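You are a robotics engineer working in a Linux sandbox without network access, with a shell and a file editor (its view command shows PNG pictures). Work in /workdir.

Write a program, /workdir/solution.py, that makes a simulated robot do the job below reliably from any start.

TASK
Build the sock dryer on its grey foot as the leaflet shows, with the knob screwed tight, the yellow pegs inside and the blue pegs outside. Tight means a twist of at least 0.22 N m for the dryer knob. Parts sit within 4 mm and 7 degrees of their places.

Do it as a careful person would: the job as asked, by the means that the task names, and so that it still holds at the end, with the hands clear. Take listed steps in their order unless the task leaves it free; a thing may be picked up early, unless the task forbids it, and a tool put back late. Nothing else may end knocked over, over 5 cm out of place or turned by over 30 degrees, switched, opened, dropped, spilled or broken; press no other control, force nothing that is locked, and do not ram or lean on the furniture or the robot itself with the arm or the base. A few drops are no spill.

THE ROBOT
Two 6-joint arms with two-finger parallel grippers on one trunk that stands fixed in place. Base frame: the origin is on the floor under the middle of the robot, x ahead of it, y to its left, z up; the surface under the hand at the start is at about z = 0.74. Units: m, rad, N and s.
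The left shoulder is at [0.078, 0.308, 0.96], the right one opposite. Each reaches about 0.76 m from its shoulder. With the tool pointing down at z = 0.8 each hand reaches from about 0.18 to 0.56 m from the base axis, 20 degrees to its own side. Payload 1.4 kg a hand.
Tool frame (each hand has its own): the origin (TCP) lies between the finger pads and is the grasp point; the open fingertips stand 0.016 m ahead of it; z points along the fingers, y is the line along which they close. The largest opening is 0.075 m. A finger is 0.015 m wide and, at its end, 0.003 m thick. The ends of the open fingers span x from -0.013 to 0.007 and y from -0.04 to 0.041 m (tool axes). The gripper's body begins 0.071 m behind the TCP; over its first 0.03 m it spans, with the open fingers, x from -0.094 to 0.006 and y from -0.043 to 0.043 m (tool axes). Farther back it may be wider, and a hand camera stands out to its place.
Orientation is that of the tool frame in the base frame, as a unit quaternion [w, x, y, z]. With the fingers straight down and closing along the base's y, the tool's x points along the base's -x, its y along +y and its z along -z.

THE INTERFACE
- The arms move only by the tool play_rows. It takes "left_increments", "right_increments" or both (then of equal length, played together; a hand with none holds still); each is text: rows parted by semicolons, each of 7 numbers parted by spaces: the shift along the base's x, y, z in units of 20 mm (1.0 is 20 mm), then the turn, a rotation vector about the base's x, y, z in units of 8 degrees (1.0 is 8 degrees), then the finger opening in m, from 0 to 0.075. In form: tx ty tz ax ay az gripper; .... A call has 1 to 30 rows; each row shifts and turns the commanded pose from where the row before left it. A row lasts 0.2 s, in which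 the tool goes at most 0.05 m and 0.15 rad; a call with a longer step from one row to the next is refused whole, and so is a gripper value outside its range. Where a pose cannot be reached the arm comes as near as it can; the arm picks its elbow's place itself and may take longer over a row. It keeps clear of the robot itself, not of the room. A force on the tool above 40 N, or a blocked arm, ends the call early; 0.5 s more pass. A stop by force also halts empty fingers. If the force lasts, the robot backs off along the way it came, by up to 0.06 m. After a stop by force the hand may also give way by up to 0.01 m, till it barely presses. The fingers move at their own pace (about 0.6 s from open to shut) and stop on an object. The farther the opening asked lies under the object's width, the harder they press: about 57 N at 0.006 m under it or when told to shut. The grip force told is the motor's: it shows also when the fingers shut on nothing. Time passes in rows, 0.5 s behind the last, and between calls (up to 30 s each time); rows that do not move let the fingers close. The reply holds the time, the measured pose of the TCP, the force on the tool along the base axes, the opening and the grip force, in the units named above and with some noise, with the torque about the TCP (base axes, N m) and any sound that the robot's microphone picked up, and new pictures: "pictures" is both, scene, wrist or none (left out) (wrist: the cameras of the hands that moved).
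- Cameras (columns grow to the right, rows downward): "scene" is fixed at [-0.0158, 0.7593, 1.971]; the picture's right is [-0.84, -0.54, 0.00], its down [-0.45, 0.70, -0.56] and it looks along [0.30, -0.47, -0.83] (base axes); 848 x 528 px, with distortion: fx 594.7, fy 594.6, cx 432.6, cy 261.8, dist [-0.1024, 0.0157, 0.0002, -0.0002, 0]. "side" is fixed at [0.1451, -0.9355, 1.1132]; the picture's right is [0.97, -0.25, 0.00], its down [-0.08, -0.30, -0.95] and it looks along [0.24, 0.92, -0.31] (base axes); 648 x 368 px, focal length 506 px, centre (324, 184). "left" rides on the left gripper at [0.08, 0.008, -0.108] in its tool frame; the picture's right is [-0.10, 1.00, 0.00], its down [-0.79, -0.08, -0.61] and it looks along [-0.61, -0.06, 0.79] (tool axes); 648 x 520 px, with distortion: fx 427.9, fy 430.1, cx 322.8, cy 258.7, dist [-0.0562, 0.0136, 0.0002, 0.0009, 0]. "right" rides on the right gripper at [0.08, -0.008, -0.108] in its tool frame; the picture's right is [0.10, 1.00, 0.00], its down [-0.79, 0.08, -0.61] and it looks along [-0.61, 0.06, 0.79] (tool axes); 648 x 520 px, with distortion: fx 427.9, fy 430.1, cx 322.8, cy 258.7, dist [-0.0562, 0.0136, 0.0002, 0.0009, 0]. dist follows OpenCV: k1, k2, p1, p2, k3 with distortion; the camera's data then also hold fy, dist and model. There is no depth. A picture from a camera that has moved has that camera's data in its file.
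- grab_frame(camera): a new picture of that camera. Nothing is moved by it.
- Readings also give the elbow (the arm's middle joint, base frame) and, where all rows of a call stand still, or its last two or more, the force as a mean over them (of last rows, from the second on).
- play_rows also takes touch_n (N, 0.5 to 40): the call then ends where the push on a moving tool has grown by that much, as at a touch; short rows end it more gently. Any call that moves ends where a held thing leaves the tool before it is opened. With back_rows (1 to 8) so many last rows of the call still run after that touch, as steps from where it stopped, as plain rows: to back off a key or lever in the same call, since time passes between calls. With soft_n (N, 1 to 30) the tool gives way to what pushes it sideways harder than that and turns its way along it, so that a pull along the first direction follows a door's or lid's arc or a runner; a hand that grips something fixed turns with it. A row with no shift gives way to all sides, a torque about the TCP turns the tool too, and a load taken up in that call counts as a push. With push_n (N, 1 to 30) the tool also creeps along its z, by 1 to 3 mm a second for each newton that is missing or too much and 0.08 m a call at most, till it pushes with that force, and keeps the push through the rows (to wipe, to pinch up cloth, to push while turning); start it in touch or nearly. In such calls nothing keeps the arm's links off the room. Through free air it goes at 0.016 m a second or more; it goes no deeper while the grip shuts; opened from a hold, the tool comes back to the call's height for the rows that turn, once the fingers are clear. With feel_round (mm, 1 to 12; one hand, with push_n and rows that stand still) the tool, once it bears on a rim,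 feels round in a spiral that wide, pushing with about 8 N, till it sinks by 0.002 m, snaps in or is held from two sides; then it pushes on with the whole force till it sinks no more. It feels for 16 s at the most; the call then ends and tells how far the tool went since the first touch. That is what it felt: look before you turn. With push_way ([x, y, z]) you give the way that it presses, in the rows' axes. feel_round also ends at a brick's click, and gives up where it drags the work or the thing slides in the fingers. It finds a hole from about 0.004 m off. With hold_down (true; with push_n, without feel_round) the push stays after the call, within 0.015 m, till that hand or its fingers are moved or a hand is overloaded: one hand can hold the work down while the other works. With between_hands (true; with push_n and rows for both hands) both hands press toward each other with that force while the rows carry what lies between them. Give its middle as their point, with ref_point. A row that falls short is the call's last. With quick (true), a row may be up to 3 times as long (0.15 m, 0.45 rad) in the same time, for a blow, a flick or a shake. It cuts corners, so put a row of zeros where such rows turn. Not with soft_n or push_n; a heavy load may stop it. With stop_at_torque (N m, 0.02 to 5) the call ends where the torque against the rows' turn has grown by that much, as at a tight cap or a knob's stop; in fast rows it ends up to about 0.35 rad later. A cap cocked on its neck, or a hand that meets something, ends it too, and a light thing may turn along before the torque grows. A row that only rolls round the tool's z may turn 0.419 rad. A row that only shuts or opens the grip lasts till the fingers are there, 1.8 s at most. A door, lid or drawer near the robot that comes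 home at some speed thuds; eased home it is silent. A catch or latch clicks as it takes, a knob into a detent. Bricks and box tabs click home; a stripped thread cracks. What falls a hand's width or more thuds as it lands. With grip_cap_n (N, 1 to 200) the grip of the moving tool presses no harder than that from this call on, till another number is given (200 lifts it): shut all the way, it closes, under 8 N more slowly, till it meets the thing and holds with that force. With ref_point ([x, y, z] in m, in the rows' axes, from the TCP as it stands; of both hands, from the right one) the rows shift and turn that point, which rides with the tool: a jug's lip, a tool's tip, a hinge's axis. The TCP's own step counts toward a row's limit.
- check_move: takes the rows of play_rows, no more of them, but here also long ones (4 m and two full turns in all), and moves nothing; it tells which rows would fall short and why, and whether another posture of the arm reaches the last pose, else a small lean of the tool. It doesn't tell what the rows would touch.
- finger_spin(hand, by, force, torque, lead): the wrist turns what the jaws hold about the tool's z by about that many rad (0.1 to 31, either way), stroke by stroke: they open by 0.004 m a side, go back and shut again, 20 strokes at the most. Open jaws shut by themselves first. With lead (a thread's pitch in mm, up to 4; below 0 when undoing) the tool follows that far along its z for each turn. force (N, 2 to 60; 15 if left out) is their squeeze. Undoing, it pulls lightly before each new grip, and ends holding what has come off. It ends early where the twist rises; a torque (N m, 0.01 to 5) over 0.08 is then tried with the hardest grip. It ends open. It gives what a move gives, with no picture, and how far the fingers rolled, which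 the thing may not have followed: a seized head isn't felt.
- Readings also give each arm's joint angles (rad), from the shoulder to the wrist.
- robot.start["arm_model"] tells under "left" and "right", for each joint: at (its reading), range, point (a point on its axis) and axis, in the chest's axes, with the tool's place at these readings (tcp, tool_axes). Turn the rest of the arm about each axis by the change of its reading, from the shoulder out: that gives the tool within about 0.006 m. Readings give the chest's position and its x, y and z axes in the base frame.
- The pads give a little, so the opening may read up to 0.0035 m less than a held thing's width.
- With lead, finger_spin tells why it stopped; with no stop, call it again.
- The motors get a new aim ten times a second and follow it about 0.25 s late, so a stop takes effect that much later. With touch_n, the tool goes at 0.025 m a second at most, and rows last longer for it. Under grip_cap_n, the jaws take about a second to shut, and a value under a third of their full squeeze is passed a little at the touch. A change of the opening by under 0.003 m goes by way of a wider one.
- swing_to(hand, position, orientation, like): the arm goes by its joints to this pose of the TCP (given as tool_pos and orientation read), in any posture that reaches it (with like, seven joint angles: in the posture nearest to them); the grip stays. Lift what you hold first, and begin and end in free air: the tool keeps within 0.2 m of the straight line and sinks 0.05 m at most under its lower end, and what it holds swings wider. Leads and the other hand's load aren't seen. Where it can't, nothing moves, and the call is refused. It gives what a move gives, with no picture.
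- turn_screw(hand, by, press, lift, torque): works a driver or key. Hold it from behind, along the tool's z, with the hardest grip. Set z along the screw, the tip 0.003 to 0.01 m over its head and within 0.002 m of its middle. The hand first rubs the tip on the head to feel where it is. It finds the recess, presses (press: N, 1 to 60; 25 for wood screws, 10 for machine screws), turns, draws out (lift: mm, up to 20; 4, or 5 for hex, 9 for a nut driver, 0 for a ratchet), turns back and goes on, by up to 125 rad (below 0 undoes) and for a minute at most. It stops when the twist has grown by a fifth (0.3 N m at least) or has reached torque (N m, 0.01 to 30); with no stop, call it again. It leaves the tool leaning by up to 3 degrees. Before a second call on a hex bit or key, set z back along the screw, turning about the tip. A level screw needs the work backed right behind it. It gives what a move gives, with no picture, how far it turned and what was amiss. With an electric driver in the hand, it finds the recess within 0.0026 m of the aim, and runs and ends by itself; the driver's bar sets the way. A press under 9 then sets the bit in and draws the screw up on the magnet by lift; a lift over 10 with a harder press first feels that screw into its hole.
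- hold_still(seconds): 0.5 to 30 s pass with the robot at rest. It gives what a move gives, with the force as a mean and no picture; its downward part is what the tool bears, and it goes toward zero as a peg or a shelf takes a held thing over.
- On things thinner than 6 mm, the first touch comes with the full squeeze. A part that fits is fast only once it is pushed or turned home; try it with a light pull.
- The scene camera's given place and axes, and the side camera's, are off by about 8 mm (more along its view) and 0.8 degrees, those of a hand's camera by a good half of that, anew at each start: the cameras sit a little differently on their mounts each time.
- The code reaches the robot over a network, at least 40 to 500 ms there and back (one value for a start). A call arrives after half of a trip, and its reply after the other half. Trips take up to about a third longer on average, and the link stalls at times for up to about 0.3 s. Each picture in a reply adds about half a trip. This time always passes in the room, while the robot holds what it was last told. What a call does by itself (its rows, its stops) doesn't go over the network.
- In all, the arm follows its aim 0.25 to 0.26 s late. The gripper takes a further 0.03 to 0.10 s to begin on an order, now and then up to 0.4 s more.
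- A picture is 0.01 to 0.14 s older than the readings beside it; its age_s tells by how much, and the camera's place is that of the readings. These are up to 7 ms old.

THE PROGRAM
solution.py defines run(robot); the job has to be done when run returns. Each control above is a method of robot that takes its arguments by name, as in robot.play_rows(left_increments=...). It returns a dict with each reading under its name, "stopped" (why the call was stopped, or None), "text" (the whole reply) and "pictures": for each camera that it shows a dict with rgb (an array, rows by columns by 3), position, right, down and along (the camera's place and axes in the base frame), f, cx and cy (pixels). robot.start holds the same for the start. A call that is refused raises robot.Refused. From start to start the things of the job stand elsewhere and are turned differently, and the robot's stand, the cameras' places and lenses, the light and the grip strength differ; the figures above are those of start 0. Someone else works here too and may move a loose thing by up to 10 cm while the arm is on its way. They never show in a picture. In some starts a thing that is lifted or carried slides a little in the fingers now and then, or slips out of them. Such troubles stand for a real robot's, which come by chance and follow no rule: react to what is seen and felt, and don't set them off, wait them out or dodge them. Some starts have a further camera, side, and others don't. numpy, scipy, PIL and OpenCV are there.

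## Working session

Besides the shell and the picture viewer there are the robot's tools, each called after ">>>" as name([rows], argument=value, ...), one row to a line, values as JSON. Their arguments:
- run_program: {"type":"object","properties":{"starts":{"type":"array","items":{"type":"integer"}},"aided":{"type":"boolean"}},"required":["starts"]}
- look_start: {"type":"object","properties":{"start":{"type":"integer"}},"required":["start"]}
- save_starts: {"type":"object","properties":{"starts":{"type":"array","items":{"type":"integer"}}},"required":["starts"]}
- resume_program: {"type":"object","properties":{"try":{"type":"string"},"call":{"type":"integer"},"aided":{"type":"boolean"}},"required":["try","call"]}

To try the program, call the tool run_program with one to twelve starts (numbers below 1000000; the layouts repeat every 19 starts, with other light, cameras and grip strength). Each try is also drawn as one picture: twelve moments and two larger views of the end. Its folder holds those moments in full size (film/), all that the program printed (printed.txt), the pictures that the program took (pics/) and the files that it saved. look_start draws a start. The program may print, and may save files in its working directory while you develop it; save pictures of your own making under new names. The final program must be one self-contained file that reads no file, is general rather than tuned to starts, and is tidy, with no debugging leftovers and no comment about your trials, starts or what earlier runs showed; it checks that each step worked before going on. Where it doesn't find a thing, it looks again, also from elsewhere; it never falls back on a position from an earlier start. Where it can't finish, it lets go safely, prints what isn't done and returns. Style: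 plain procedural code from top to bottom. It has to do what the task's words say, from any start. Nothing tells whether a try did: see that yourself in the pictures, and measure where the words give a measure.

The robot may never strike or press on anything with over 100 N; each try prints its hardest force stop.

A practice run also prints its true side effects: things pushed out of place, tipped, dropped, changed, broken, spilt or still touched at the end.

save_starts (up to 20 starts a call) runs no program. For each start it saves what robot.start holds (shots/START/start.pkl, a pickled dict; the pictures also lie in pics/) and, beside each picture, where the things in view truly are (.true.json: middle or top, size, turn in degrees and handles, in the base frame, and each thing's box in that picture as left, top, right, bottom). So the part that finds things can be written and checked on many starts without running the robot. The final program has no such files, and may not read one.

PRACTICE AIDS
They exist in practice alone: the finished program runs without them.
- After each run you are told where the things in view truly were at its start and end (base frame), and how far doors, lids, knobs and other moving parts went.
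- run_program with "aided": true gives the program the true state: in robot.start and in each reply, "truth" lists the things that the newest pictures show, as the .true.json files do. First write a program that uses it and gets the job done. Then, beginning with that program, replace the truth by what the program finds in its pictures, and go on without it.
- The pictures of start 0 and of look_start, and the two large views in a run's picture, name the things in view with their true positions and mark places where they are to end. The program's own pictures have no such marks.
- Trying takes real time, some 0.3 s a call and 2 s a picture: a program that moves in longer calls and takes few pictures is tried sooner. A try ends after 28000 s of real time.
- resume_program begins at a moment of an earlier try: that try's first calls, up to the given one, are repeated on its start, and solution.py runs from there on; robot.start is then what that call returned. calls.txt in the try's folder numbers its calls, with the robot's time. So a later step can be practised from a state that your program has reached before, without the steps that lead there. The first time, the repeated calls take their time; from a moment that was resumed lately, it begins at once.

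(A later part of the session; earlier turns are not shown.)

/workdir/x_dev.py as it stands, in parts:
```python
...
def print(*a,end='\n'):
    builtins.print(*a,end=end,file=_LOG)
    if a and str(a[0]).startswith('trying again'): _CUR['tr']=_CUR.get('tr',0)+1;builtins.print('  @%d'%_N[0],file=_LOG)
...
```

```bash
cd /workdir && grep -n "^def " src/*.py
```

```text
src/10_geom.py:28:def norm(v):
src/10_geom.py:32:def unit(v):
src/10_geom.py:37:def shift(x, y=None, z=None):
src/10_geom.py:44:def turn(axis, angle):
src/10_geom.py:53:def frame(x_axis, y_axis, z_axis, origin):
src/10_geom.py:59:def inv(T):
src/10_geom.py:66:def carry(T, points):
src/10_geom.py:73:def delta(x):
src/10_geom.py:81:def twist(T):
src/10_geom.py:91:def blend(A, B, share):
src/10_geom.py:96:def heading(T):
src/10_geom.py:100:def wrap(angle, period=2 * np.pi):
src/10_geom.py:104:def pointing(position, yaw, lean):
src/10_geom.py:118:def shoulder(hand):
src/10_geom.py:122:def links(hand, q):
src/10_geom.py:132:def joints(hand, T):
src/10_geom.py:152:def slack(q):
src/15_models.py:12:def line(a, b, face_a, face_b, count, radius=0, kind=CONVEX):
src/15_models.py:20:def circle(r, z, face_a, face_b, count, radius=0, kind=CONVEX):
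src/15_models.py:28:def flanks(r, z0, z1, count):
src/15_models.py:32:def rectangle(middle, hx, hy, z):
src/15_models.py:36:def hole(middle, hx, hy, z, up=1, count=5):
src/15_models.py:41:def column(levels, counts, bottom=0, top=0, radius=0):
src/15_models.py:55:def hull(points):
src/15_models.py:60:def box(x, y, hx, hy, z0, z1, count):
src/15_models.py:66:def block_corners(block):
src/15_models.py:73:def make_model(colour, edges, blocks):
src/15_models.py:84:def joined(model, others):
src/15_models.py:97:def draw_foot():
src/15_models.py:104:def ring_solids(bore, r, z0, z1, count):
src/15_models.py:110:def draw_dish():
src/15_models.py:119:def draw_post():
src/15_models.py:128:def draw_hub():
src/15_models.py:136:def draw_arm():
src/15_models.py:148:def draw_knob():
src/15_models.py:161:def draw_peg_head(colour):
src/15_models.py:166:def draw_peg(colour):
src/15_models.py:177:def draw_stand():
src/15_models.py:182:def draw_rack():
src/15_models.py:188:def draw_block():
src/15_models.py:192:def draw_leaflet():
src/15_models.py:200:def draw_fingers(width):
src/15_models.py:211:def gripper_solids(width):
src/20_move.py:21:def read_pose(reply, hand):
src/20_move.py:26:def tool_at(hand, q, errors=None):
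src/20_move.py:37:def joints_for(hand, T, rounds=3):
src/20_move.py:45:def tool(hand):
src/20_move.py:49:def take_reading(hand, read):
src/20_move.py:59:def take_reply(reply):
src/20_move.py:67:def set_up(robot):
src/20_move.py:79:def commands(hand, path, idle):
src/20_move.py:91:def rows_between(poses, openings):
src/20_move.py:96:def send(poses, **options):
src/20_move.py:125:def has_slipped(hand):
src/20_move.py:130:def follow(paths, free=True, **options):
src/20_move.py:147:def paced(hand, corners, step=0.035):
src/20_move.py:161:def straight(hand, goal, start=None, step=0.01):
src/20_move.py:169:def slide_to(hand, goal, step=0.012, free=True):
src/20_move.py:178:def settle(hand, goal, within=0.7 * MM, tip=(0, 0, 0), tries=4):
src/20_move.py:191:def lead_for(hand, force, point):
src/20_move.py:198:def relax(hand, opening=None):
src/20_move.py:206:def fingers(hand, opening, **options):
src/30_vision.py:9:def ramp(value, low, high):
src/30_vision.py:13:def chroma(rgb, blur):
src/30_vision.py:18:def layers(pic):
src/30_vision.py:35:def project(pic, X):
src/30_vision.py:45:def sight_line(pic, uv):
src/30_vision.py:51:def in_picture(pic, X, uv, border=3):
src/30_vision.py:56:def hidden(eye, X, solids, grow=-0.0003):
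src/30_vision.py:69:def covered(pic, X, covers):
src/30_vision.py:78:def outline(pic, model, T, covers):
src/30_vision.py:104:def colour_at(pic, colour, uv):
src/30_vision.py:110:def nearest_edges(pic, uv, normal, colour, crease, span):
src/30_vision.py:130:def fit(pic, model, guess, axes, doubt, covers, start=None, spans=(6, 4, 3, 2, 2)):
src/30_vision.py:162:def advantage(a, b):
src/30_vision.py:173:def scan(pic, model, poses, reach, covers):
src/30_vision.py:208:def take_picture(hand, pic=None):
src/30_vision.py:218:def place_camera(pic):
src/30_vision.py:224:def in_view(pic, points, covers):
src/30_vision.py:233:def own_covers(pic, margin=0.6 * MM):
src/30_vision.py:237:def learn_table_colour(hand, pictures):
src/30_vision.py:250:def learn_mount(hand, pictures):
src/35_calibrate.py:10:def middle_of(part):
src/35_calibrate.py:14:def error_about(point, T, reference):
src/35_calibrate.py:19:def set_pose(name, T):
src/35_calibrate.py:28:def new_mark(name, doubt=ON_TABLE):
src/35_calibrate.py:33:def sensitivity(hand, q, point):
src/35_calibrate.py:39:def add_sighting(pic, mark, found):
src/35_calibrate.py:46:def error_prior(hand):
src/35_calibrate.py:56:def calibrate(rounds=2):
src/40_room.py:27:def stuffing(model):
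src/40_room.py:46:def gripper_balls(T, opening):
src/40_room.py:52:def load_balls(name, T):
src/40_room.py:57:def together(*sets):
src/40_room.py:61:def arm_balls(hand, q, T, opening):
src/40_room.py:67:def present_balls(hand, q):
src/40_room.py:74:def block_distance(blocks, points):
src/40_room.py:88:def gap_to(balls, model, T):
src/40_room.py:99:def gap_between(balls, others):
src/40_room.py:106:def clearance(balls, ignore=(), room=ROOM):
src/40_room.py:112:def gap_to_other_hand(hand, balls):
src/40_room.py:117:def travel_gap(hand, q):
src/40_room.py:122:def route(hand, goal, margin):
src/40_room.py:160:def cut_corners(way, is_free):
src/40_room.py:171:def travel(hand, T, may_park=True):
src/40_room.py:194:def make_way(hand, path):
src/40_room.py:201:def parked(hand):
src/40_room.py:205:def park(hand):
src/50_find.py:12:def lying(kind, pose, height):
src/50_find.py:17:def turns(count, period=2 * np.pi):
src/50_find.py:21:def either_way(poses):
src/50_find.py:48:def rests_of(kind):
src/50_find.py:52:def add_part(name, kind, T, on=None):
src/50_find.py:57:def riders(name):
src/50_find.py:61:def appearance(name):
src/50_find.py:69:def as_laid_out(kind):
src/50_find.py:77:def covers_for(pic, middle, size, leave_out=(), margin=0.8 * MM):
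src/50_find.py:90:def from_above(pictures, colours, height):
src/50_find.py:103:def proposals(pictures, cue, level=TABLE):
src/50_find.py:132:def range_to(pic, point):
src/50_find.py:136:def at_height(pic, T, point, height):
src/50_find.py:143:def track(pic, model, guess, doubt, reach, leave_out=(), about=None, yaws=(0,)):
src/50_find.py:155:def best_views(pictures, model, T, leave_out=()):
src/50_find.py:163:def is_long(model):
src/50_find.py:168:def shows_bore(pic, T):
src/50_find.py:176:def identify(pictures, model, place, rests, rough=False, leave_out=()):
src/50_find.py:206:def note(name, T, fits, doubt=ON_TABLE):
src/50_find.py:215:def names_of(kind):
src/50_find.py:219:def missing():
src/50_find.py:223:def fitted(kind):
src/50_find.py:227:def forget(name):
src/50_find.py:233:def taken(model, T):
src/50_find.py:239:def discover(pictures, kind, sure, first_time):
src/50_find.py:260:def peg_colours(fits):
src/50_find.py:271:def enter(pictures, kind, found, rough):
src/50_find.py:292:def discover_all(pictures, sure, first_time):
src/50_find.py:304:def share_seen(hand, T, points, leave_out):
src/50_find.py:312:def viewpoints(hand, points, near, far, leave_out=(), liking=lambda sight: -0.3 * sight[:, 2]):
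src/50_find.py:335:def free_hands():
src/50_find.py:339:def picture_of(points, near=0.2, far=0.36, leave_out=(), **options):
src/50_find.py:357:def next_to_see(pictures, kind, near, tried):
src/50_find.py:374:def search(pictures, near, first_time=False):
src/50_find.py:390:def survey(robot):
src/60_plan.py:13:def grips_about(centre, closing, width, depths, cost=0.0, placing=True, step=10):
src/60_plan.py:25:def low_grips(kind, rests, spots):
src/60_plan.py:40:def list_grips(kind):
src/60_plan.py:80:def grips(kind):
src/60_plan.py:95:def reach_cost(hand, poses):
src/60_plan.py:102:def stance_costs(hand, poses, openings, costs, ignore, count=300, least=0.0018, room=ROOM):
src/60_plan.py:117:def lifted(name, on, at):
src/60_plan.py:127:def taking_costs(hand, name, T, costs, count=300, room=ROOM):
src/60_plan.py:137:def placing_costs(hand, name, poses, widths, costs, goals, count=300, least=0.0018):
src/60_plan.py:149:def plan_direct(name, goals, T=None):
src/60_plan.py:163:def spread_choice(costs, poses, count):
src/60_plan.py:172:def judge_meetings(name, holds, T):
src/60_plan.py:189:def plan_meeting(name, giver, held, held_width, takes, take_costs, tries=3):
src/60_plan.py:215:def takers(hand, name, goals):
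src/60_plan.py:226:def plan_hand_over(name, goals):
src/60_plan.py:246:def places_for(kind):
src/60_plan.py:264:def goals_for(kind):
src/70_handle.py:18:def observe(pic, name, doubt=FINE, reach=0.008, guess=None):
src/70_handle.py:24:def look(hand):
src/70_handle.py:38:def locate_in_fixture(pic, name):
src/70_handle.py:52:def refit(pic, name, found):
src/70_handle.py:60:def may_have_tipped(pic, name, found):
src/70_handle.py:68:def study(pic, name):
src/70_handle.py:78:def locate(pic, name):
src/70_handle.py:104:def find_again(model, names, enough=0.5):
src/70_handle.py:120:def lose(name):
src/70_handle.py:125:def look_in_hole(name, part, on, T, seat):
src/70_handle.py:149:def look_for_lost(pictures=()):
src/70_handle.py:160:def level_at(point):
src/70_handle.py:167:def long_heading(name):
src/70_handle.py:172:def close_on(hand, name, at, grip, width, awkward=False):
src/70_handle.py:196:def set_opening(hand, opening):
src/70_handle.py:201:def take(hand, name, number):
src/70_handle.py:223:def take_up(hand, name, number):
src/70_handle.py:234:def fit_held(pic, hand, may_be_twin):
src/70_handle.py:274:def see_held(pic, may_be_twin=False):
src/70_handle.py:289:def let_go(hand, state, on=None, back=0.035):
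src/70_handle.py:299:def revise_grasp(hand, T):
src/70_handle.py:307:def hand_over(giver, goals):
src/70_handle.py:353:def spread_at(found, spread, point):
src/70_handle.py:360:def tip_of(name):
src/70_handle.py:364:def sight_on(pic, on, change, tip):
src/70_handle.py:382:def align(hand, on, pic):
src/70_handle.py:410:def watch(hand, on, mouth):
src/70_handle.py:419:def press(hand, goals, forces, step=0.003):
src/70_handle.py:433:def choose_place(hand):
src/70_handle.py:445:def over_place(hand, on, seat, height, aside=(0, 0), tilt=(0, 0, 0)):
src/70_handle.py:453:def off_place(name, on, seat):
src/70_handle.py:458:def line_up(hand, on, seat, thorough):
src/70_handle.py:476:def work(hand, on, seat, steps, pace=0.003):
src/70_handle.py:483:def poise(hand, goal):
src/70_handle.py:491:def goes_in(hand, on, seat):
src/70_handle.py:501:def peck(hand, on, seat):
src/70_handle.py:516:def draw_in(hand, on, seat, mouth, way):
src/70_handle.py:534:def sway(hand, on, seat, height, down, sideways, tilt, twisting):
src/70_handle.py:544:def enter_place(hand, on, seat, attempt):
src/70_handle.py:561:def beside_slot(pic, name, on, seat):
src/70_handle.py:569:def push_home(hand, on, seat):
src/70_handle.py:598:def put_in(hand, on, seat):
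src/70_handle.py:633:def draw_out(hand, on, seat):
src/70_handle.py:646:def seen_height(pic, name):
src/70_handle.py:666:def lowest_seen(pic, name, enough):
src/70_handle.py:682:def with_fitted(name):
src/70_handle.py:691:def find_dryer():
src/70_handle.py:718:def round_the_stud(hand, axis, grip, angles, height):
src/70_handle.py:723:def catch_thread(hand, on, seat, attempt):
src/70_handle.py:742:def twist_on_knob(hand, axis):
src/70_handle.py:749:def lean_on_knob(hand, axis, grip):
src/70_handle.py:760:def tighten():
src/80_job.py:12:def way_gap(name, sites):
src/80_job.py:22:def choose_site():
src/80_job.py:36:def with_dryer(site):
src/80_job.py:40:def within_reach(name, room):
src/80_job.py:45:def free_spots(name, pose, turning):
src/80_job.py:60:def move_aside(name):
src/80_job.py:79:def set_down(hand, spot):
src/80_job.py:91:def put_away(hand, wanted=()):
src/80_job.py:110:def slide_foot(site):
src/80_job.py:146:def make_room():
src/80_job.py:176:def holder():
src/80_job.py:180:def fetch(kind):
src/80_job.py:199:def check_seat(pic, name):
src/80_job.py:214:def fit_one(kind):
src/80_job.py:236:def inspect():
src/80_job.py:248:def back_off(hand):
src/80_job.py:268:def recover(troubles):
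src/80_job.py:284:def attempt_to(action, *arguments, tries=1):
src/80_job.py:296:def lower_and_open(hand):
src/80_job.py:303:def withdraw():
src/80_job.py:315:def open_steps():
src/80_job.py:325:def build():
src/80_job.py:338:def run(robot):
```

View /workdir/v/a.png

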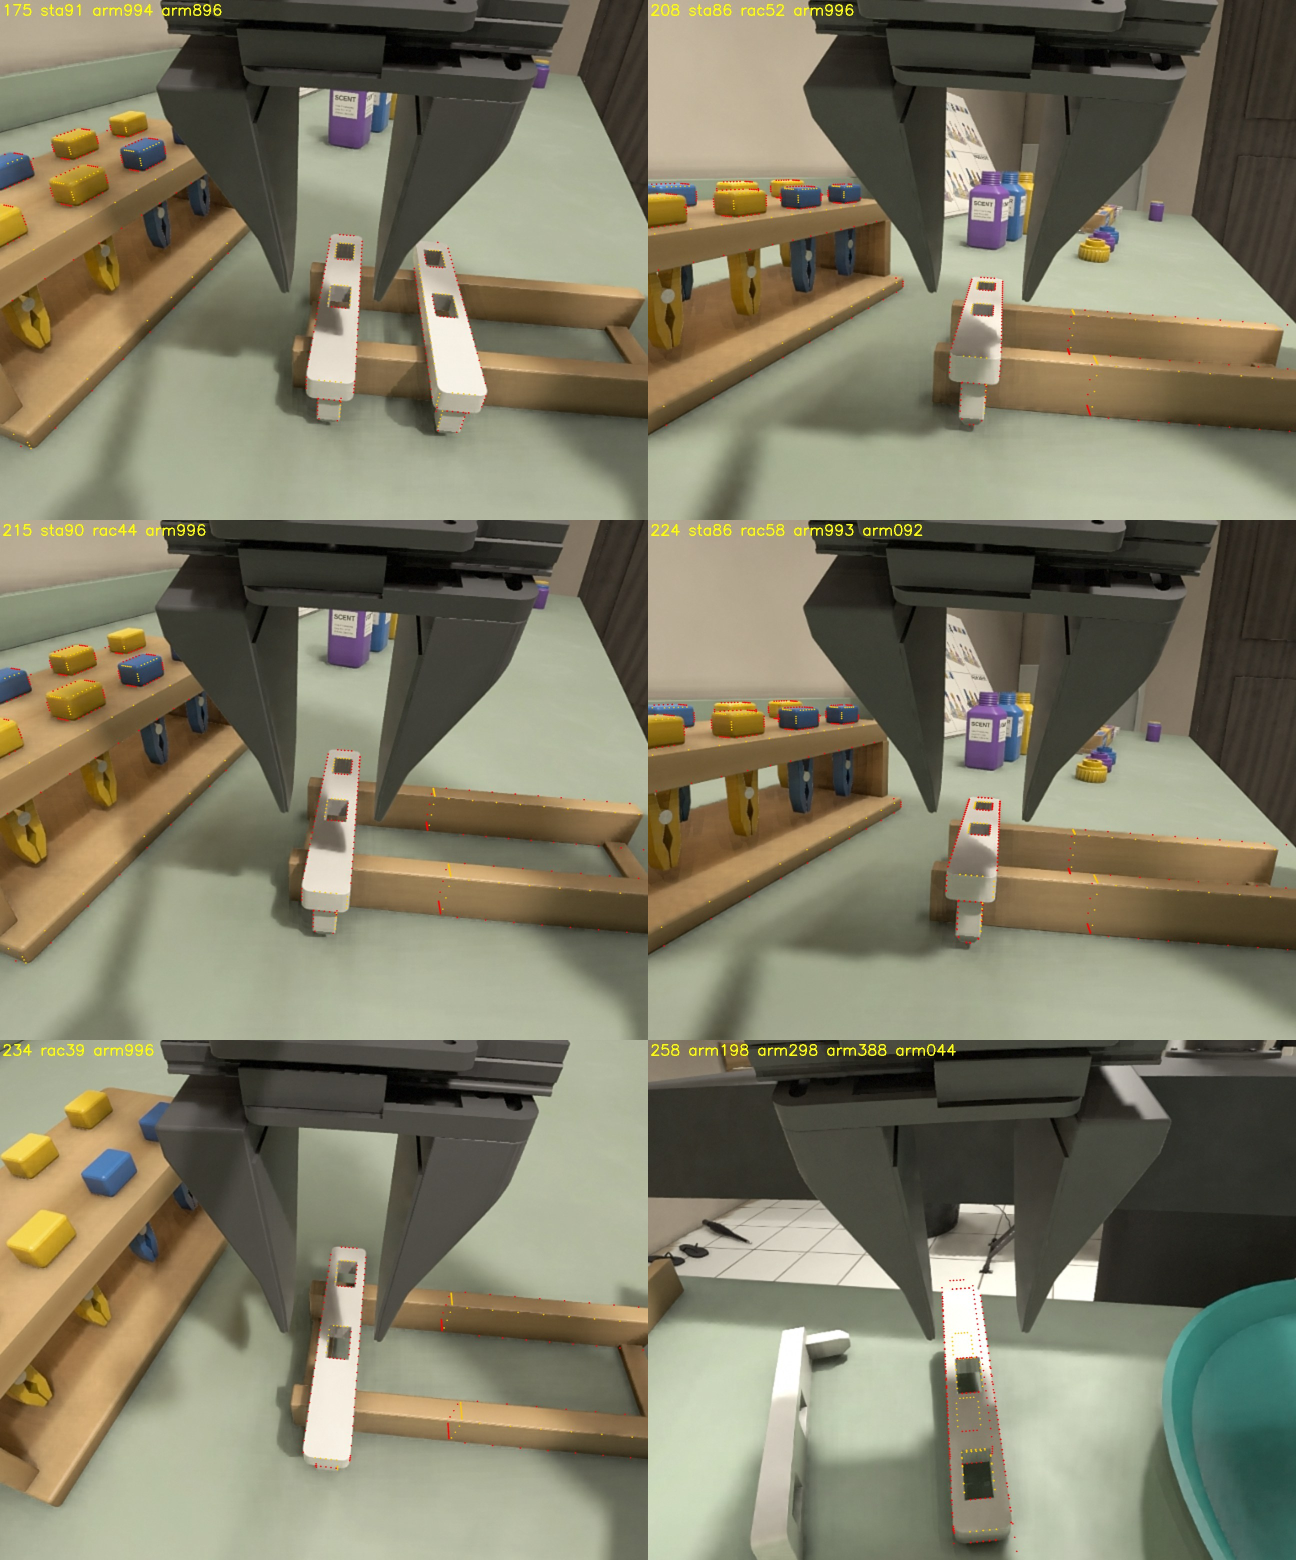

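```bash
cd /workdir && sed -n 1,305p src/70_handle.py
```

```text
# ---------------------------------------------------------------- taking things

LONG = ('arm', 'post', 'yellow', 'blue')
LEANING = [0.006, 0.006, 0.006, 0.08, 0.08, 0.12]
IN_GRIP = [0.003, 0.0007, 0.003, 0.015, 0.1, 0.025]
SLID_IN_GRIP = [0.02, 0.0007, 0.02, 0.015, 0.7, 0.025]
BETWEEN_ARMS = np.repeat([0.004, 0.025], 3)
ARM_YAWS = np.arange(-8, 9, 2) * DEG
# Poses in which a part looks much the same.
TWINS = {kind: [shift(MODELS[kind]['middle'] * [1, 1, 0] + UP * height) @ turn(axis, np.pi)
                @ shift(MODELS[kind]['middle'] * [-1, -1, 0] - UP * height)
                for axis in axes]
         for kind, height, axes in (('arm', 0.005, (0, 1, 2)), ('hub', 0.011, (0,)), ('knob', 0.007, (0,)))}


def observe(pic, name, doubt=FINE, reach=0.008, guess=None):
    model, within = appearance(name)
    return track(pic, model, PARTS[name]['T'] if guess is None else guess, doubt, reach, within,
                 yaws=ARM_YAWS if name in fitted('arm') else (0,))


def look(hand):
    """A new picture; the things at rest in it refine the calibration."""
    pic = take_picture(hand)
    for name, part in PARTS.items():
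        if part['mark'] and name != 'leaflet' and range_to(pic, middle_of(part)) < 0.45:
            model, within = appearance(name)
            if best_views([pic], model, part['T'], within):
                found = observe(pic, name)
                if found['score'] > 0.62 and found['count'] > 40 and found['strain'] < 3:
                    add_sighting(pic, part['mark'], found)
    calibrate(1)
    return place_camera(pic)


def locate_in_fixture(pic, name):
    """Where a peg stands in the stand, or the post in its block."""
    part = PARTS[name]
    found = observe(pic, part['on'])
    if found['match'] > 0.45:
        set_pose(part['on'], found['T'])
    own = track(pic, HEADS.get(part['kind'], part['model']), part['T'], [0.001] * 3 + [0.015] * 3, 0.002,
                [name, part['on']])
    if found['match'] < 0.45 and own['match'] < 0.6:
        note(part['on'], find_again(*appearance(part['on']))[0], [])
        raise Trouble('the %s is not where it was' % part['on'])
    return own['T'] if own['match'] > 0.5 else part['T']


def refit(pic, name, found):
    """A long thing may have slid along itself or come to lean on something; the fit is begun from many poses."""
    sight, length = unit(middle_of(PARTS[name]) - pic['T'][:3, 3]), turn(2, long_heading(name))[:3, 0]
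    other = max((observe(pic, name, LEANING, guess=shift(far * sight + along * length) @ PARTS[name]['T'])
                 for far in (-0.008, 0, 0.008) for along in np.arange(-3, 4) * 0.015), key=lambda f: f['evidence'])
    return other if other['evidence'] > found['evidence'] + 15 and other['match'] > 0.75 else found


def may_have_tipped(pic, name, found):
    """Whether another resting pose suits the picture better."""
    middle, part = middle_of(PARTS[name]), PARTS[name]
    place = shift([*middle[:2], level_at(middle)]) @ turn(2, long_heading(name))
    _, T, fits = identify([pic], part['model'], place, rests_of(part['kind']), leave_out=[name])
    return T is not None and fits[0][1]['score'] > found['score'] + 0.06 and fits[0][1]['evidence'] > found['evidence']


def study(pic, name):
    """Forgets where a thing lies and finds it afresh, beginning with a view of its whole place."""
    whole = picture_of(carry(PARTS[name]['T'], PARTS[name]['model']['edges'][::3, :3]), 0.24, 0.34, [name])
    lose(name)
    known = set(PARTS)
    look_for_lost([whole, pic])
    for new in set(PARTS) - known:
        PARTS[new]['studied'] = True


def locate(pic, name):
    """Where a loose thing lies, from a close picture. If that is in doubt, the thing is found afresh."""
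    part = PARTS[name]
    if part['on'] in FIXTURES:
        return locate_in_fixture(pic, name)
    guesses = [part['T'] @ turn(2, yaw * DEG) for yaw in ((0, 22, 45, 68) if name in ('foot', 'hub') else (0,))]
    doubt = FINE if part['mark'] else [0.006] * 3 + [0.1] * 3
    found = max((observe(pic, name, doubt, guess=T) for T in guesses), key=lambda f: f['evidence'])
    if found['score'] < 0.85 and not part['on'] and part['kind'] in LONG:
        found = refit(pic, name, found)
    doubtful = not part.pop('studied', False) and found['score'] < 0.85 and not part['on'] and (
        found['match'] < 0.68 or may_have_tipped(pic, name, found))
    if doubtful or found['score'] < 0.45 and found['match'] < 0.7:
        study(pic, name)
        raise Trouble('the %s is not where it was' % name)
    middle, seen = middle_of(part), inv(pic['T']) @ found['T']
    moved = error_about(middle, found['T'], part['T'])
    if not part['on'] and part['kind'] in LONG and (norm(moved[3:5]) > 4 * DEG or abs(moved[2]) > 0.008):
        part.update(T=found['T'], mark=None)
    elif not part['on'] and (norm(moved[:3]) > 0.004 or norm(moved[3:]) > 4 * DEG):
        turned = heading(found['T'] @ inv(part['T']))
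        note(name, shift(middle + moved[:3] * [1, 1, 0]) @ turn(2, turned) @ shift(-middle) @ part['T'], [(pic, found)])
        calibrate()
    return place_camera(pic)['T'] @ seen


def find_again(model, names, enough=0.5):
    """Finds a thing that stands upright, first where it was and then round about; gives its pose and the picture."""
    before = shift(PARTS[names[0]]['T'][:3, 3]) @ turn(2, heading(PARTS[names[0]]['T']))
    rests = turn(2, np.arange(-42, 45, 6) * DEG)
    for far in (0.3, 0.4, 0.46):
        pic = picture_of(carry(before, model['edges'][::6, :3]), far - 0.08, far, names)
        support, T, _ = identify([pic], model, before, rests, False, names)
        if support <= enough and far > 0.35:
            support, T, _ = max((identify([pic], model, shift(0.06 * way) @ before, rests, True, names)
                                 for way in turns(8)[:, :3, 0]), key=lambda found: found[0])
        if support > enough:
            print('  again', names[0], '%d' % (support * 100), (error_about(before[:3, 3], T, before) * [1e3, 1e3, 1e3, 57, 57, 57]).round(1))  # DEBUG
            return T, pic
    raise Trouble('cannot see the ' + names[0])


def lose(name):
    STATE.update(lost=(name, PARTS[name]), lost_at=middle_of(PARTS[name]))
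    forget(name)


def look_in_hole(name, part, on, T, seat):
    """Looks whether a lost part sits in a hole; till the pictures tell, the hands keep clear as if it did."""
    heights = [0] if seat is None else np.arange(0, FITS[part['kind']][0], 0.012)
    last = NONE
    for _ in range(2):
        add_part(name, part['kind'], T, on)
        try:
            pic = picture_of(carry(T, part['model']['edges'][::3, :3]), 0.2, 0.32, [on, name],
                             liking=lambda sight: -0.3 * sight[:, 2] - np.abs(sight @ last))
        finally:
            forget(name)
        last = unit((T[:3, 3] - pic['T'][:3, 3]) * [1, 1, 0])
        found = max((track(pic, part['model'], T @ shift(UP * height), [0.004] * 3 + [0.03] * 3, 0.012)
                     for height in heights), key=lambda f: f['evidence'])
        if found['score'] > 0.6 and found['count'] > 15:
            add_part(name, part['kind'], found['T'], on)
            PARTS[name]['homes'] = part['homes']
            if seat is not None:
                PARTS[name]['place'] = (on, seat)
                if lowest_seen(pic, name, SEATED[part['kind']]) <= SEATED[part['kind']]:
                    PARTS[name].update(state='fitted', T=T)
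            return


def look_for_lost(pictures=()):
    """Looks for what is missing: first in the holes that the part lost last came from or was going to."""
    name, part = STATE['lost']
    for on, T, seat in part['homes'] if part else []:
        if on in PARTS and name not in PARTS and part['kind'] in missing():
            T = T if seat is None else PARTS[on]['T'] @ seat
            if norm(carry(T, part['model']['middle']) - STATE['lost_at']) < 0.09:
                look_in_hole(name, part, on, T, seat)
    search(list(pictures), STATE['lost_at'])


def level_at(point):
    """The height of the table there, or of the dish's floor."""
    dish = PARTS['dish']['T'] if 'dish' in PARTS else shift(UP)
    inside = 0.02 < norm((point - dish[:3, 3])[:2]) < 0.11 and point[2] > dish[2, 3]
    return dish[2, 3] + 0.0032 if inside else TABLE


def long_heading(name):
    axis = PARTS[name]['T'][:3, 0 if PARTS[name]['kind'] in ('arm', 'hub', 'foot', 'knob', 'dish') else 2]
    return np.arctan2(axis[1], axis[0])


def close_on(hand, name, at, grip, width, awkward=False):
    """Goes from the standoff to the pose 'at', shuts the fingers and checks that they have the thing."""
    H = HANDS[hand]
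    stopped = slide_to(hand, at @ shift(-UP * 0.016))
    settle(hand, at @ shift(-UP * 0.016), 1.5 * MM, tries=2)
    stopped = stopped or slide_to(hand, at, 0.008, free=False)
    if not stopped and norm((tool(hand) - at)[:3, 3]) < 0.006:
        settle(hand, at, 1.1 * MM, tries=3)
        off = twist(inv(at) @ tool(hand))
        fingers(hand, 0)
        if -0.004 < H['width'] - width < 0.0025 or awkward and 0.006 < H['width'] < max(width + 0.003, 0.022):
            H.update(holds=name, held_width=H['width'], slips_at=0.004 if awkward else H['width'] - 0.005,
                     grasp=inv(grip @ delta(off * [1, 0, 1, 0, 1, 0])))
            part = PARTS[name]
            if part['state'] == 'loose':
                part['homes'] = [(part['on'], part['T'], None)]
            part.update(state='held', on=None, mark=None)
            take_reading(hand, H['motors'])
            return
    relax(hand, width + 2 * FINGER_GAP)
    slide_to(hand, tool(hand) @ shift(-UP * STANDOFF))
    raise Trouble('could not grip the ' + name)


def set_opening(hand, opening):
    if abs(HANDS[hand]['opening'] - opening) > 0.001:
        fingers(hand, opening)


def take(hand, name, number):
    """Grips a thing at rest with the grip of that number."""
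    part, table = PARTS[name], grips(PARTS[name]['kind'])
    grip, width = table['pose'][number], table['width'][number]
    planned = part['T']
    if HANDS[hand]['opening'] > width + 2 * FINGER_GAP:
        set_opening(hand, width + 2 * FINGER_GAP)
    travel(hand, planned @ grip @ shift(-UP * STANDOFF))
    set_opening(hand, width + 2 * FINGER_GAP)
    T = locate(look(hand), name)
    moved = error_about(middle_of(part), T, planned)
    if norm(moved[:2]) > 0.008 or abs(moved[2]) > 0.012 or norm(moved[3:]) > 9 * DEG:
        print('  moved', (moved * [1e3, 1e3, 1e3, 57, 57, 57]).round())  # DEBUG
        raise Trouble('the %s lies otherwise than thought' % name)
    set_pose(name, T)
    try:
        close_on(hand, name, T @ grip, grip, width, table['cost'][number] >= AWKWARD)
    except Trouble:
        part['failed'] = part['failed'] + 0.5 * (np.abs(table['pose'] - grip).max((1, 2)) < 0.2)
        raise


def take_up(hand, name, number):
    part, on = PARTS[name], PARTS[name]['on']
    take(hand, name, number)
    if 'place' in part:
        draw_out(hand, *part.pop('place'))
    else:
        slide_to(hand, lifted(name, on, tool(hand)), 0.008, free=False)
    if grips(part['kind'])['cost'][number] < AWKWARD:
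        see_held(take_picture(hand), True)


def fit_held(pic, hand, may_be_twin):
    """Finds a thing in the fingers, with either camera; it may have slid or swung in them. None if out of sight."""
    H, own = HANDS[hand], pic['hand'] == hand
    gripper, part = pic['tool' if own else 'other_tool'], PARTS[H['holds']]
    model, guess, pad = part['model'], gripper @ H['grasp'], gripper @ shift(UP * 0.008)
    covers = covers_for(pic, carry(guess, model['middle']), model['size'], [H['holds']], 0)
    if len(outline(pic, model, guess, covers)[0]) < 20:
        return None

    def best_near(T, swings, reach, doubt):
        swung = pad @ turn(1, np.multiply(swings, DEG)) @ inv(pad) @ T
        starts = scan(pic, model, swung, reach + 25 * (not own), covers)
        doubt = np.hypot(doubt, BETWEEN_ARMS * (not own))
        fits = [fit(pic, model, T, pad, doubt, covers, start, (8, 6, 4, 3, 2, 2)) for _, start in starts[:4]]
        return max([*fits, fit(pic, model, T, pad, doubt, covers)], key=lambda f: f['evidence'])

    found = best_near(guess, [0], 8, IN_GRIP)
    if found['match'] < 0.85:
        slid = best_near(guess, range(-45, 46, 5), 50, SLID_IN_GRIP)
        better = slid['evidence'] > found['evidence'] + 4 + 0.05 * found['count'] and slid['lead'] > found['lead'] + 3
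        if better and slid['count'] > 15 and advantage(slid, found) > -2:
            found = slid
    rivals = [(T @ twin, [0], 8, IN_GRIP) for twin in TWINS.get(part['kind'], []) * may_be_twin
              for T in (guess, found.get('T', guess))]
    if part['kind'] == 'arm' and found['match'] < 0.7 and may_be_twin:
        rivals += [(guess @ shift([along, 0, 0]), [-10, -5, 0, 5, 10], 40, SLID_IN_GRIP)
                   for along in (-0.04, -0.02, 0.02, 0.04)]
    if part['kind'] == 'post':   # only its shoulder shows how far it has slid along itself
        unslid = found.get('T', guess) @ shift(UP * (inv(found.get('T', guess)) @ guess)[2, 3])
        rivals += [(unslid @ shift(UP * along * MM), [0], 5, IN_GRIP)
                   for along in (0, -4, 4, -8, 8, -12, 12, -16, -20, -24)]
    margin = 2 if part['kind'] == 'post' else 9
    for T, *search_range in rivals:
        if gap_to(gripper_balls(inv(T) @ gripper, H['width'] + 0.004), model, EYE) > -0.002:
            rival = best_near(T, *search_range)
            if rival['lead'] > max(found['lead'], 0) + margin and advantage(rival, found) > 0:
                found = rival
    return found


def see_held(pic, may_be_twin=False):
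    """Measures how the thing sits in the fingers of the hand that took the picture."""
    H = HANDS[pic['hand']]
    found = fit_held(pic, pic['hand'], may_be_twin)
    if found is None:
        return NO_FIT
    if found['match'] < 0.4:
        raise Trouble('cannot see the %s in the fingers' % H['holds'])
    change = twist(inv(shift(UP * 0.008)) @ inv(pic['tool']) @ found['T'] @ inv(H['grasp']) @ shift(UP * 0.008)) * [1e3, 1e3, 1e3, 57, 57, 57]  # DEBUG
    if norm(change) > 4: print('  SLID', H['holds'], change.round(), '%d' % (found['match'] * 100))  # DEBUG
    H['grasp'] = inv(pic['tool']) @ found['T']
    PARTS[H['holds']]['T'] = found['T']
    return found


def let_go(hand, state, on=None, back=0.035):
    """Opens the fingers a little and draws them back."""
    H = HANDS[hand]
    relax(hand)
    PARTS[H['holds']].update(state=state, on=on)
    H.update(holds=None, place=None)
    fingers(hand, H['held_width'] + 0.0095)
    slide_to(hand, tool(hand) @ shift(-UP * back), 0.01)


def revise_grasp(hand, T):
    """Takes over what the other hand saw of a held thing, as far as flat fingers let a thing move."""
    H = HANDS[hand]
    grasps = [H['grasp'] @ twin for twin in [EYE, *TWINS.get(PARTS[H['holds']]['kind'], [])]]
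    change, grasp = min(((twist(inv(tool(hand)) @ T @ inv(g)), g) for g in grasps), key=lambda c: norm(c[0][[3, 5]]))
    H['grasp'] = delta(change * [1, 0, 1, 0, 1, 0]) @ grasp
```

```bash
cd /workdir && cat tx.py; sed -n 176,181p runs/025_start111/calls.txt | cut -c1-400; python - <<'E'
import pickle
L=pickle.load(open('/workdir/runs/025_start111/log.pkl','rb'))
print(type(L), len(L))
for i in (177,178,179,210,211,212,218,219,220):
    e=L[i] if isinstance(L,list) else None
    print(i, {k:(v if not isinstance(v,str) else v[:700]) for k,v in e.items()} if isinstance(e,dict) else e)
E
```

```text
import sys,re,glob
d=glob.glob('/workdir/runs/'+sys.argv[1]+'*')[0];a,b=map(int,sys.argv[2:4]);h=sys.argv[4]
for l in open(d+'/texts.txt'):
    n=int(l.split()[0])
    if a<=n<=b:
        g=lambda k:(re.search(h+'_'+k+r': ([^|]*)',l) or [0,''])[1].strip().replace(', ',' ')
        head=re.match(r'\d+ \w+ \{.*?\}',l)[0].replace('_increments','').replace("'",'').replace('play_rows','').replace(', pictures: none','')
        rest=' '.join(x.strip() for x in l[len(re.match(r'\d+ \w+ \{.*?\}',l)[0]):].split('|') if not re.match(r'\s*(left_|right_|chest|clock|pictures|$)',x))
        print(head[:40],g('tool_pos'),g('ft_force'),g('joint angles'),rest[:150] if 'grab' not in head else '')
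176 317.4 s play_rows
177 318.8 s play_rows
178 319.6 s play_rows
179 320.5 s play_rows
180 322.4 s play_rows
181 324.5 s play_rowsTraceback (most recent call last):
  File "<stdin>", line 2, in <module>
FileNotFoundError: [Errno 2] No such file or directory: '/workdir/runs/025_start111/log.pkl'
```

```bash
cd /workdir && for n in 173 174 176 177 178 179 180 209 210 211 212 ; do grep "^$n " runs/025_start111/texts.txt | sed 's/left_[^|]*|//g; s/chest[^|]*|//g; s/right_elbow[^|]*|//; s/right_joint angles[^|]*|//; s/right joints allow.*//' | cut -c1-520; done; sed -n 30,75p runs/025_start111/log.txt; sed -n 160,208p src/20_move.py
```

```text
173 play_rows {'pictures': 'none', 'right_increments': 1} clock: 312.2 |          right_tool_pos: [0.2433, -0.4685, 0.9724] | right_orientation: [0.007, 0.3, 0.953, -0.03] | right_ft_force: [1.2, 0.1, 0.2] | right_mean force: [-0.36, 0.6, -0.91] | right_torque: [0.0, -0.07, -0.01] | right_gripper_width: 0.0299 | right_finger_force: 0.0 |   
174 play_rows {'pictures': 'none', 'right_increments': 12} clock: 315.2 |         right_tool_pos: [0.3407, -0.3084, 0.8204] | right_orientation: [0.168, 0.568, 0.8, -0.099] | right_ft_force: [0.5, -0.1, 0.4] | right_torque: [0.02, 0.01, 0.04] | right_gripper_width: 0.0299 | right_finger_force: 0.1 |   
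176 play_rows {'pictures': 'none', 'right_increments': 5} clock: 317.4 |         right_tool_pos: [0.3423, -0.321, 0.7928] | right_orientation: [0.171, 0.572, 0.796, -0.101] | right_ft_force: [1.7, 0.5, 1.3] | right_torque: [0.02, 0.06, -0.01] | right_gripper_width: 0.0299 | right_finger_force: 0.0 |   
177 play_rows {'pictures': 'none', 'right_increments': 4} clock: 318.8 |         right_tool_pos: [0.3423, -0.3225, 0.783] | right_orientation: [0.169, 0.571, 0.797, -0.099] | right_ft_force: [-2.4, 3.0, 9.5] | right_torque: [-0.03, 0.23, -0.05] | right_gripper_width: 0.0299 | right_finger_force: 0.1 |   
178 play_rows {'pictures': 'none', 'right_increments': 1} clock: 319.6 |         right_tool_pos: [0.3424, -0.3208, 0.7841] | right_orientation: [0.169, 0.569, 0.799, -0.098] | right_ft_force: [-0.5, -0.7, 2.8] | right_torque: [-0.02, 0.1, -0.01] | right_gripper_width: 0.0299 | right_finger_force: 0.1 |   
179 play_rows {'pictures': 'none', 'right_increments': 1} clock: 320.5 |          right_tool_pos: [0.3423, -0.3213, 0.784] | right_orientation: [0.169, 0.57, 0.798, -0.099] | right_ft_force: [-0.9, 0.5, 3.5] | right_mean force: [-0.91, 0.08, 3.4] | right_torque: [0.04, 0.02, -0.01] | right_gripper_width: 0.0299 | right_finger_force: 0.2 |   
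180 play_rows {'pictures': 'none', 'right_increments': 6} clock: 322.4 |         right_tool_pos: [0.3358, -0.3047, 0.8241] | right_orientation: [0.165, 0.569, 0.8, -0.097] | right_ft_force: [1.7, -1.5, -1.5] | right_torque: [0.03, -0.06, 0.08] | right_gripper_width: 0.0299 | right_finger_force: 0.1 |   
209 play_rows {'pictures': 'none', 'right_increments': 5} clock: 368.5 |         right_tool_pos: [0.3399, -0.3125, 0.7913] | right_orientation: [0.305, 0.548, 0.754, -0.196] | right_ft_force: [-0.2, 0.7, 0.6] | right_torque: [0.03, 0.0, -0.04] | right_gripper_width: 0.0303 | right_finger_force: 0.0 |   
210 play_rows {'pictures': 'none', 'right_increments': 4} clock: 369.9 |         right_tool_pos: [0.3437, -0.3183, 0.7848] | right_orientation: [0.304, 0.542, 0.758, -0.196] | right_ft_force: [-1.2, 2.6, 7.9] | right_torque: [0.04, 0.09, -0.02] | right_gripper_width: 0.0303 | right_finger_force: 0.0 |   
211 play_rows {'pictures': 'none', 'right_increments': 1} clock: 370.8 |         right_tool_pos: [0.3439, -0.3173, 0.7857] | right_orientation: [0.304, 0.542, 0.759, -0.195] | right_ft_force: [1.0, 0.2, 1.5] | right_torque: [0.05, 0.05, 0.0] | right_gripper_width: 0.0303 | right_finger_force: 0.0 |   
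212 play_rows {'pictures': 'none', 'right_increments': 1} clock: 371.6 |          right_tool_pos: [0.3439, -0.3164, 0.7858] | right_orientation: [0.304, 0.541, 0.759, -0.195] | right_ft_force: [-1.0, -1.0, 0.9] | right_mean force: [-0.76, -0.86, 0.85] | right_torque: [0.04, 0.0, 0.01] | right_gripper_width: 0.0303 | right_finger_force: 0.2 |   
    align l 96 88 n74 [ 0.7 -0.3  1.7 -0.   0.3 -0.9]
    align l 98 94 n77 [-0.   0.3  0.9  0.1  0.1 -0.2]

  peck hub l [-0.3  0.7 43.7]    [ 0.2 -0.7 31.1] [ 2. -1.  2.]
  push    [-0.  -1.4 -0.5] [ 1. -0.  4.]    align l 97 90 n69 [-1.2 -0.2  0.6  0.1 -0.1 -0.1]
  home [ 0.6 -0.7 -0.7]
    check hub 94 80 [ 0.7 -0.3  0.5]
== step arm 1 call 172 pics 39 cpu 44
take arm0 right 0.5
trying again: could not grip the arm0
  @180
take arm1 right 0.7
  SLID arm1 [ 1.  0.  2.  0. -3.  0.] 89
    align r 89 94 n35 [-1.7 -1.8  1.5  0.1  0.1  0.3]
    align r 86 96 n44 [-0.5 -0.3  0.3  0.2  0.   0.3]

  peck arm1 r [ 0.5  0.1 23.3]    [-0.6 -0.1  7.6] [2. 2. 2.]
  push    [1.6 2.  0.5] [2. 3. 4.]    align r 91 94 n71 [ 0.1  0.6  0.3 -0.1  0.5 -0.2]
  home [0.7 0.3 0. ]
    check arm1 92 95 [0.2 0.1 0.4]
== step arm 2 call 205 pics 46 cpu 48
take arm0 right 0.9
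trying again: could not grip the arm0
  @213
take arm0 right 1.0
trying again: could not grip the arm0
  @221
take arm0 right 1.4
trying again: could not grip the arm0
  @231
take arm0 right 1.5
    align r 83 73 n45 0 n0 [ 4.8 -1.6  0.9  0.  -0.   0.3]
trying again: the arm0 has shifted in the fingers
  @243
trying again: the arm0 is not where it was
  @253
take arm0 left 1.4
trying again: could not grip the arm0
  @265
take arm0 right 1.5
trying again: no way to hand the arm0 over
  @282
take arm0 left 1.4
    align l 95 87 n19 82 n68 [-1.7  1.3 -0.5  0.   0.6  1.4]
    align l 93 91 n13 81 n67 [ 0.2 -0.7 -0.1  0.   0.4  0.3]


def straight(hand, goal, start=None, step=0.01):
    """Joint angles along the straight line to the goal."""
    start = tool(hand) if start is None else start
    way = twist(inv(start) @ goal)
    count = int(max(norm(way[:3]) / step, norm(way[3:]) / 0.08)) + 1
    return joints_for(hand, np.array([start @ delta(way * s) for s in np.linspace(0, 1, count + 1)]))


def slide_to(hand, goal, step=0.012, free=True):
    """Moves the tool along a straight line."""
    path = straight(hand, goal)
    if slack(path[1:]).min() < -0.02:
        raise Trouble('out of reach')
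    make_way(hand, path)
    return follow({hand: paced(hand, path, step)}, free)


def settle(hand, goal, within=0.7 * MM, tip=(0, 0, 0), tries=4):
    """Nudges the tool till the point tip (tool frame) is where the goal puts it."""
    for _ in range(tries):
        now = tool(hand)
        if norm(carry(now, tip) - carry(goal, tip)) < within and norm(twist(inv(now) @ goal)[3:]) < 0.6 * DEG:
            return
        path = straight(hand, goal, step=0.004)[1:]
        if slack(path).min() < -0.02:
            raise Trouble('out of reach')
        if follow({hand: [*path, path[-1]]}):
            return


def lead_for(hand, force, point):
    """How far the aims must lead the soft joints for the tool to push at that point with this force."""
    T = tool_at(hand, HANDS[hand]['q'] + np.vstack([np.zeros(6), np.eye(6) * 1e-5]))
    moves = carry(T[1:] @ inv(T[0]), point) - point
    return moves @ force / 1e-5 / STIFFNESS


def relax(hand, opening=None):
    """Takes the arm's push off whatever it touches; then sets the fingers, if an opening is given."""
    rest = commands(hand, [HANDS[hand]['q']], True)[0]
    send({hand: rest})
    if opening is not None:
        fingers(hand, opening)


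def fingers(hand, opening, **options):
    HANDS[hand]['opening'] = float(np.clip(opening, 0, OPEN))
    send({hand: [HANDS[hand]['sent']]}, **options)
```

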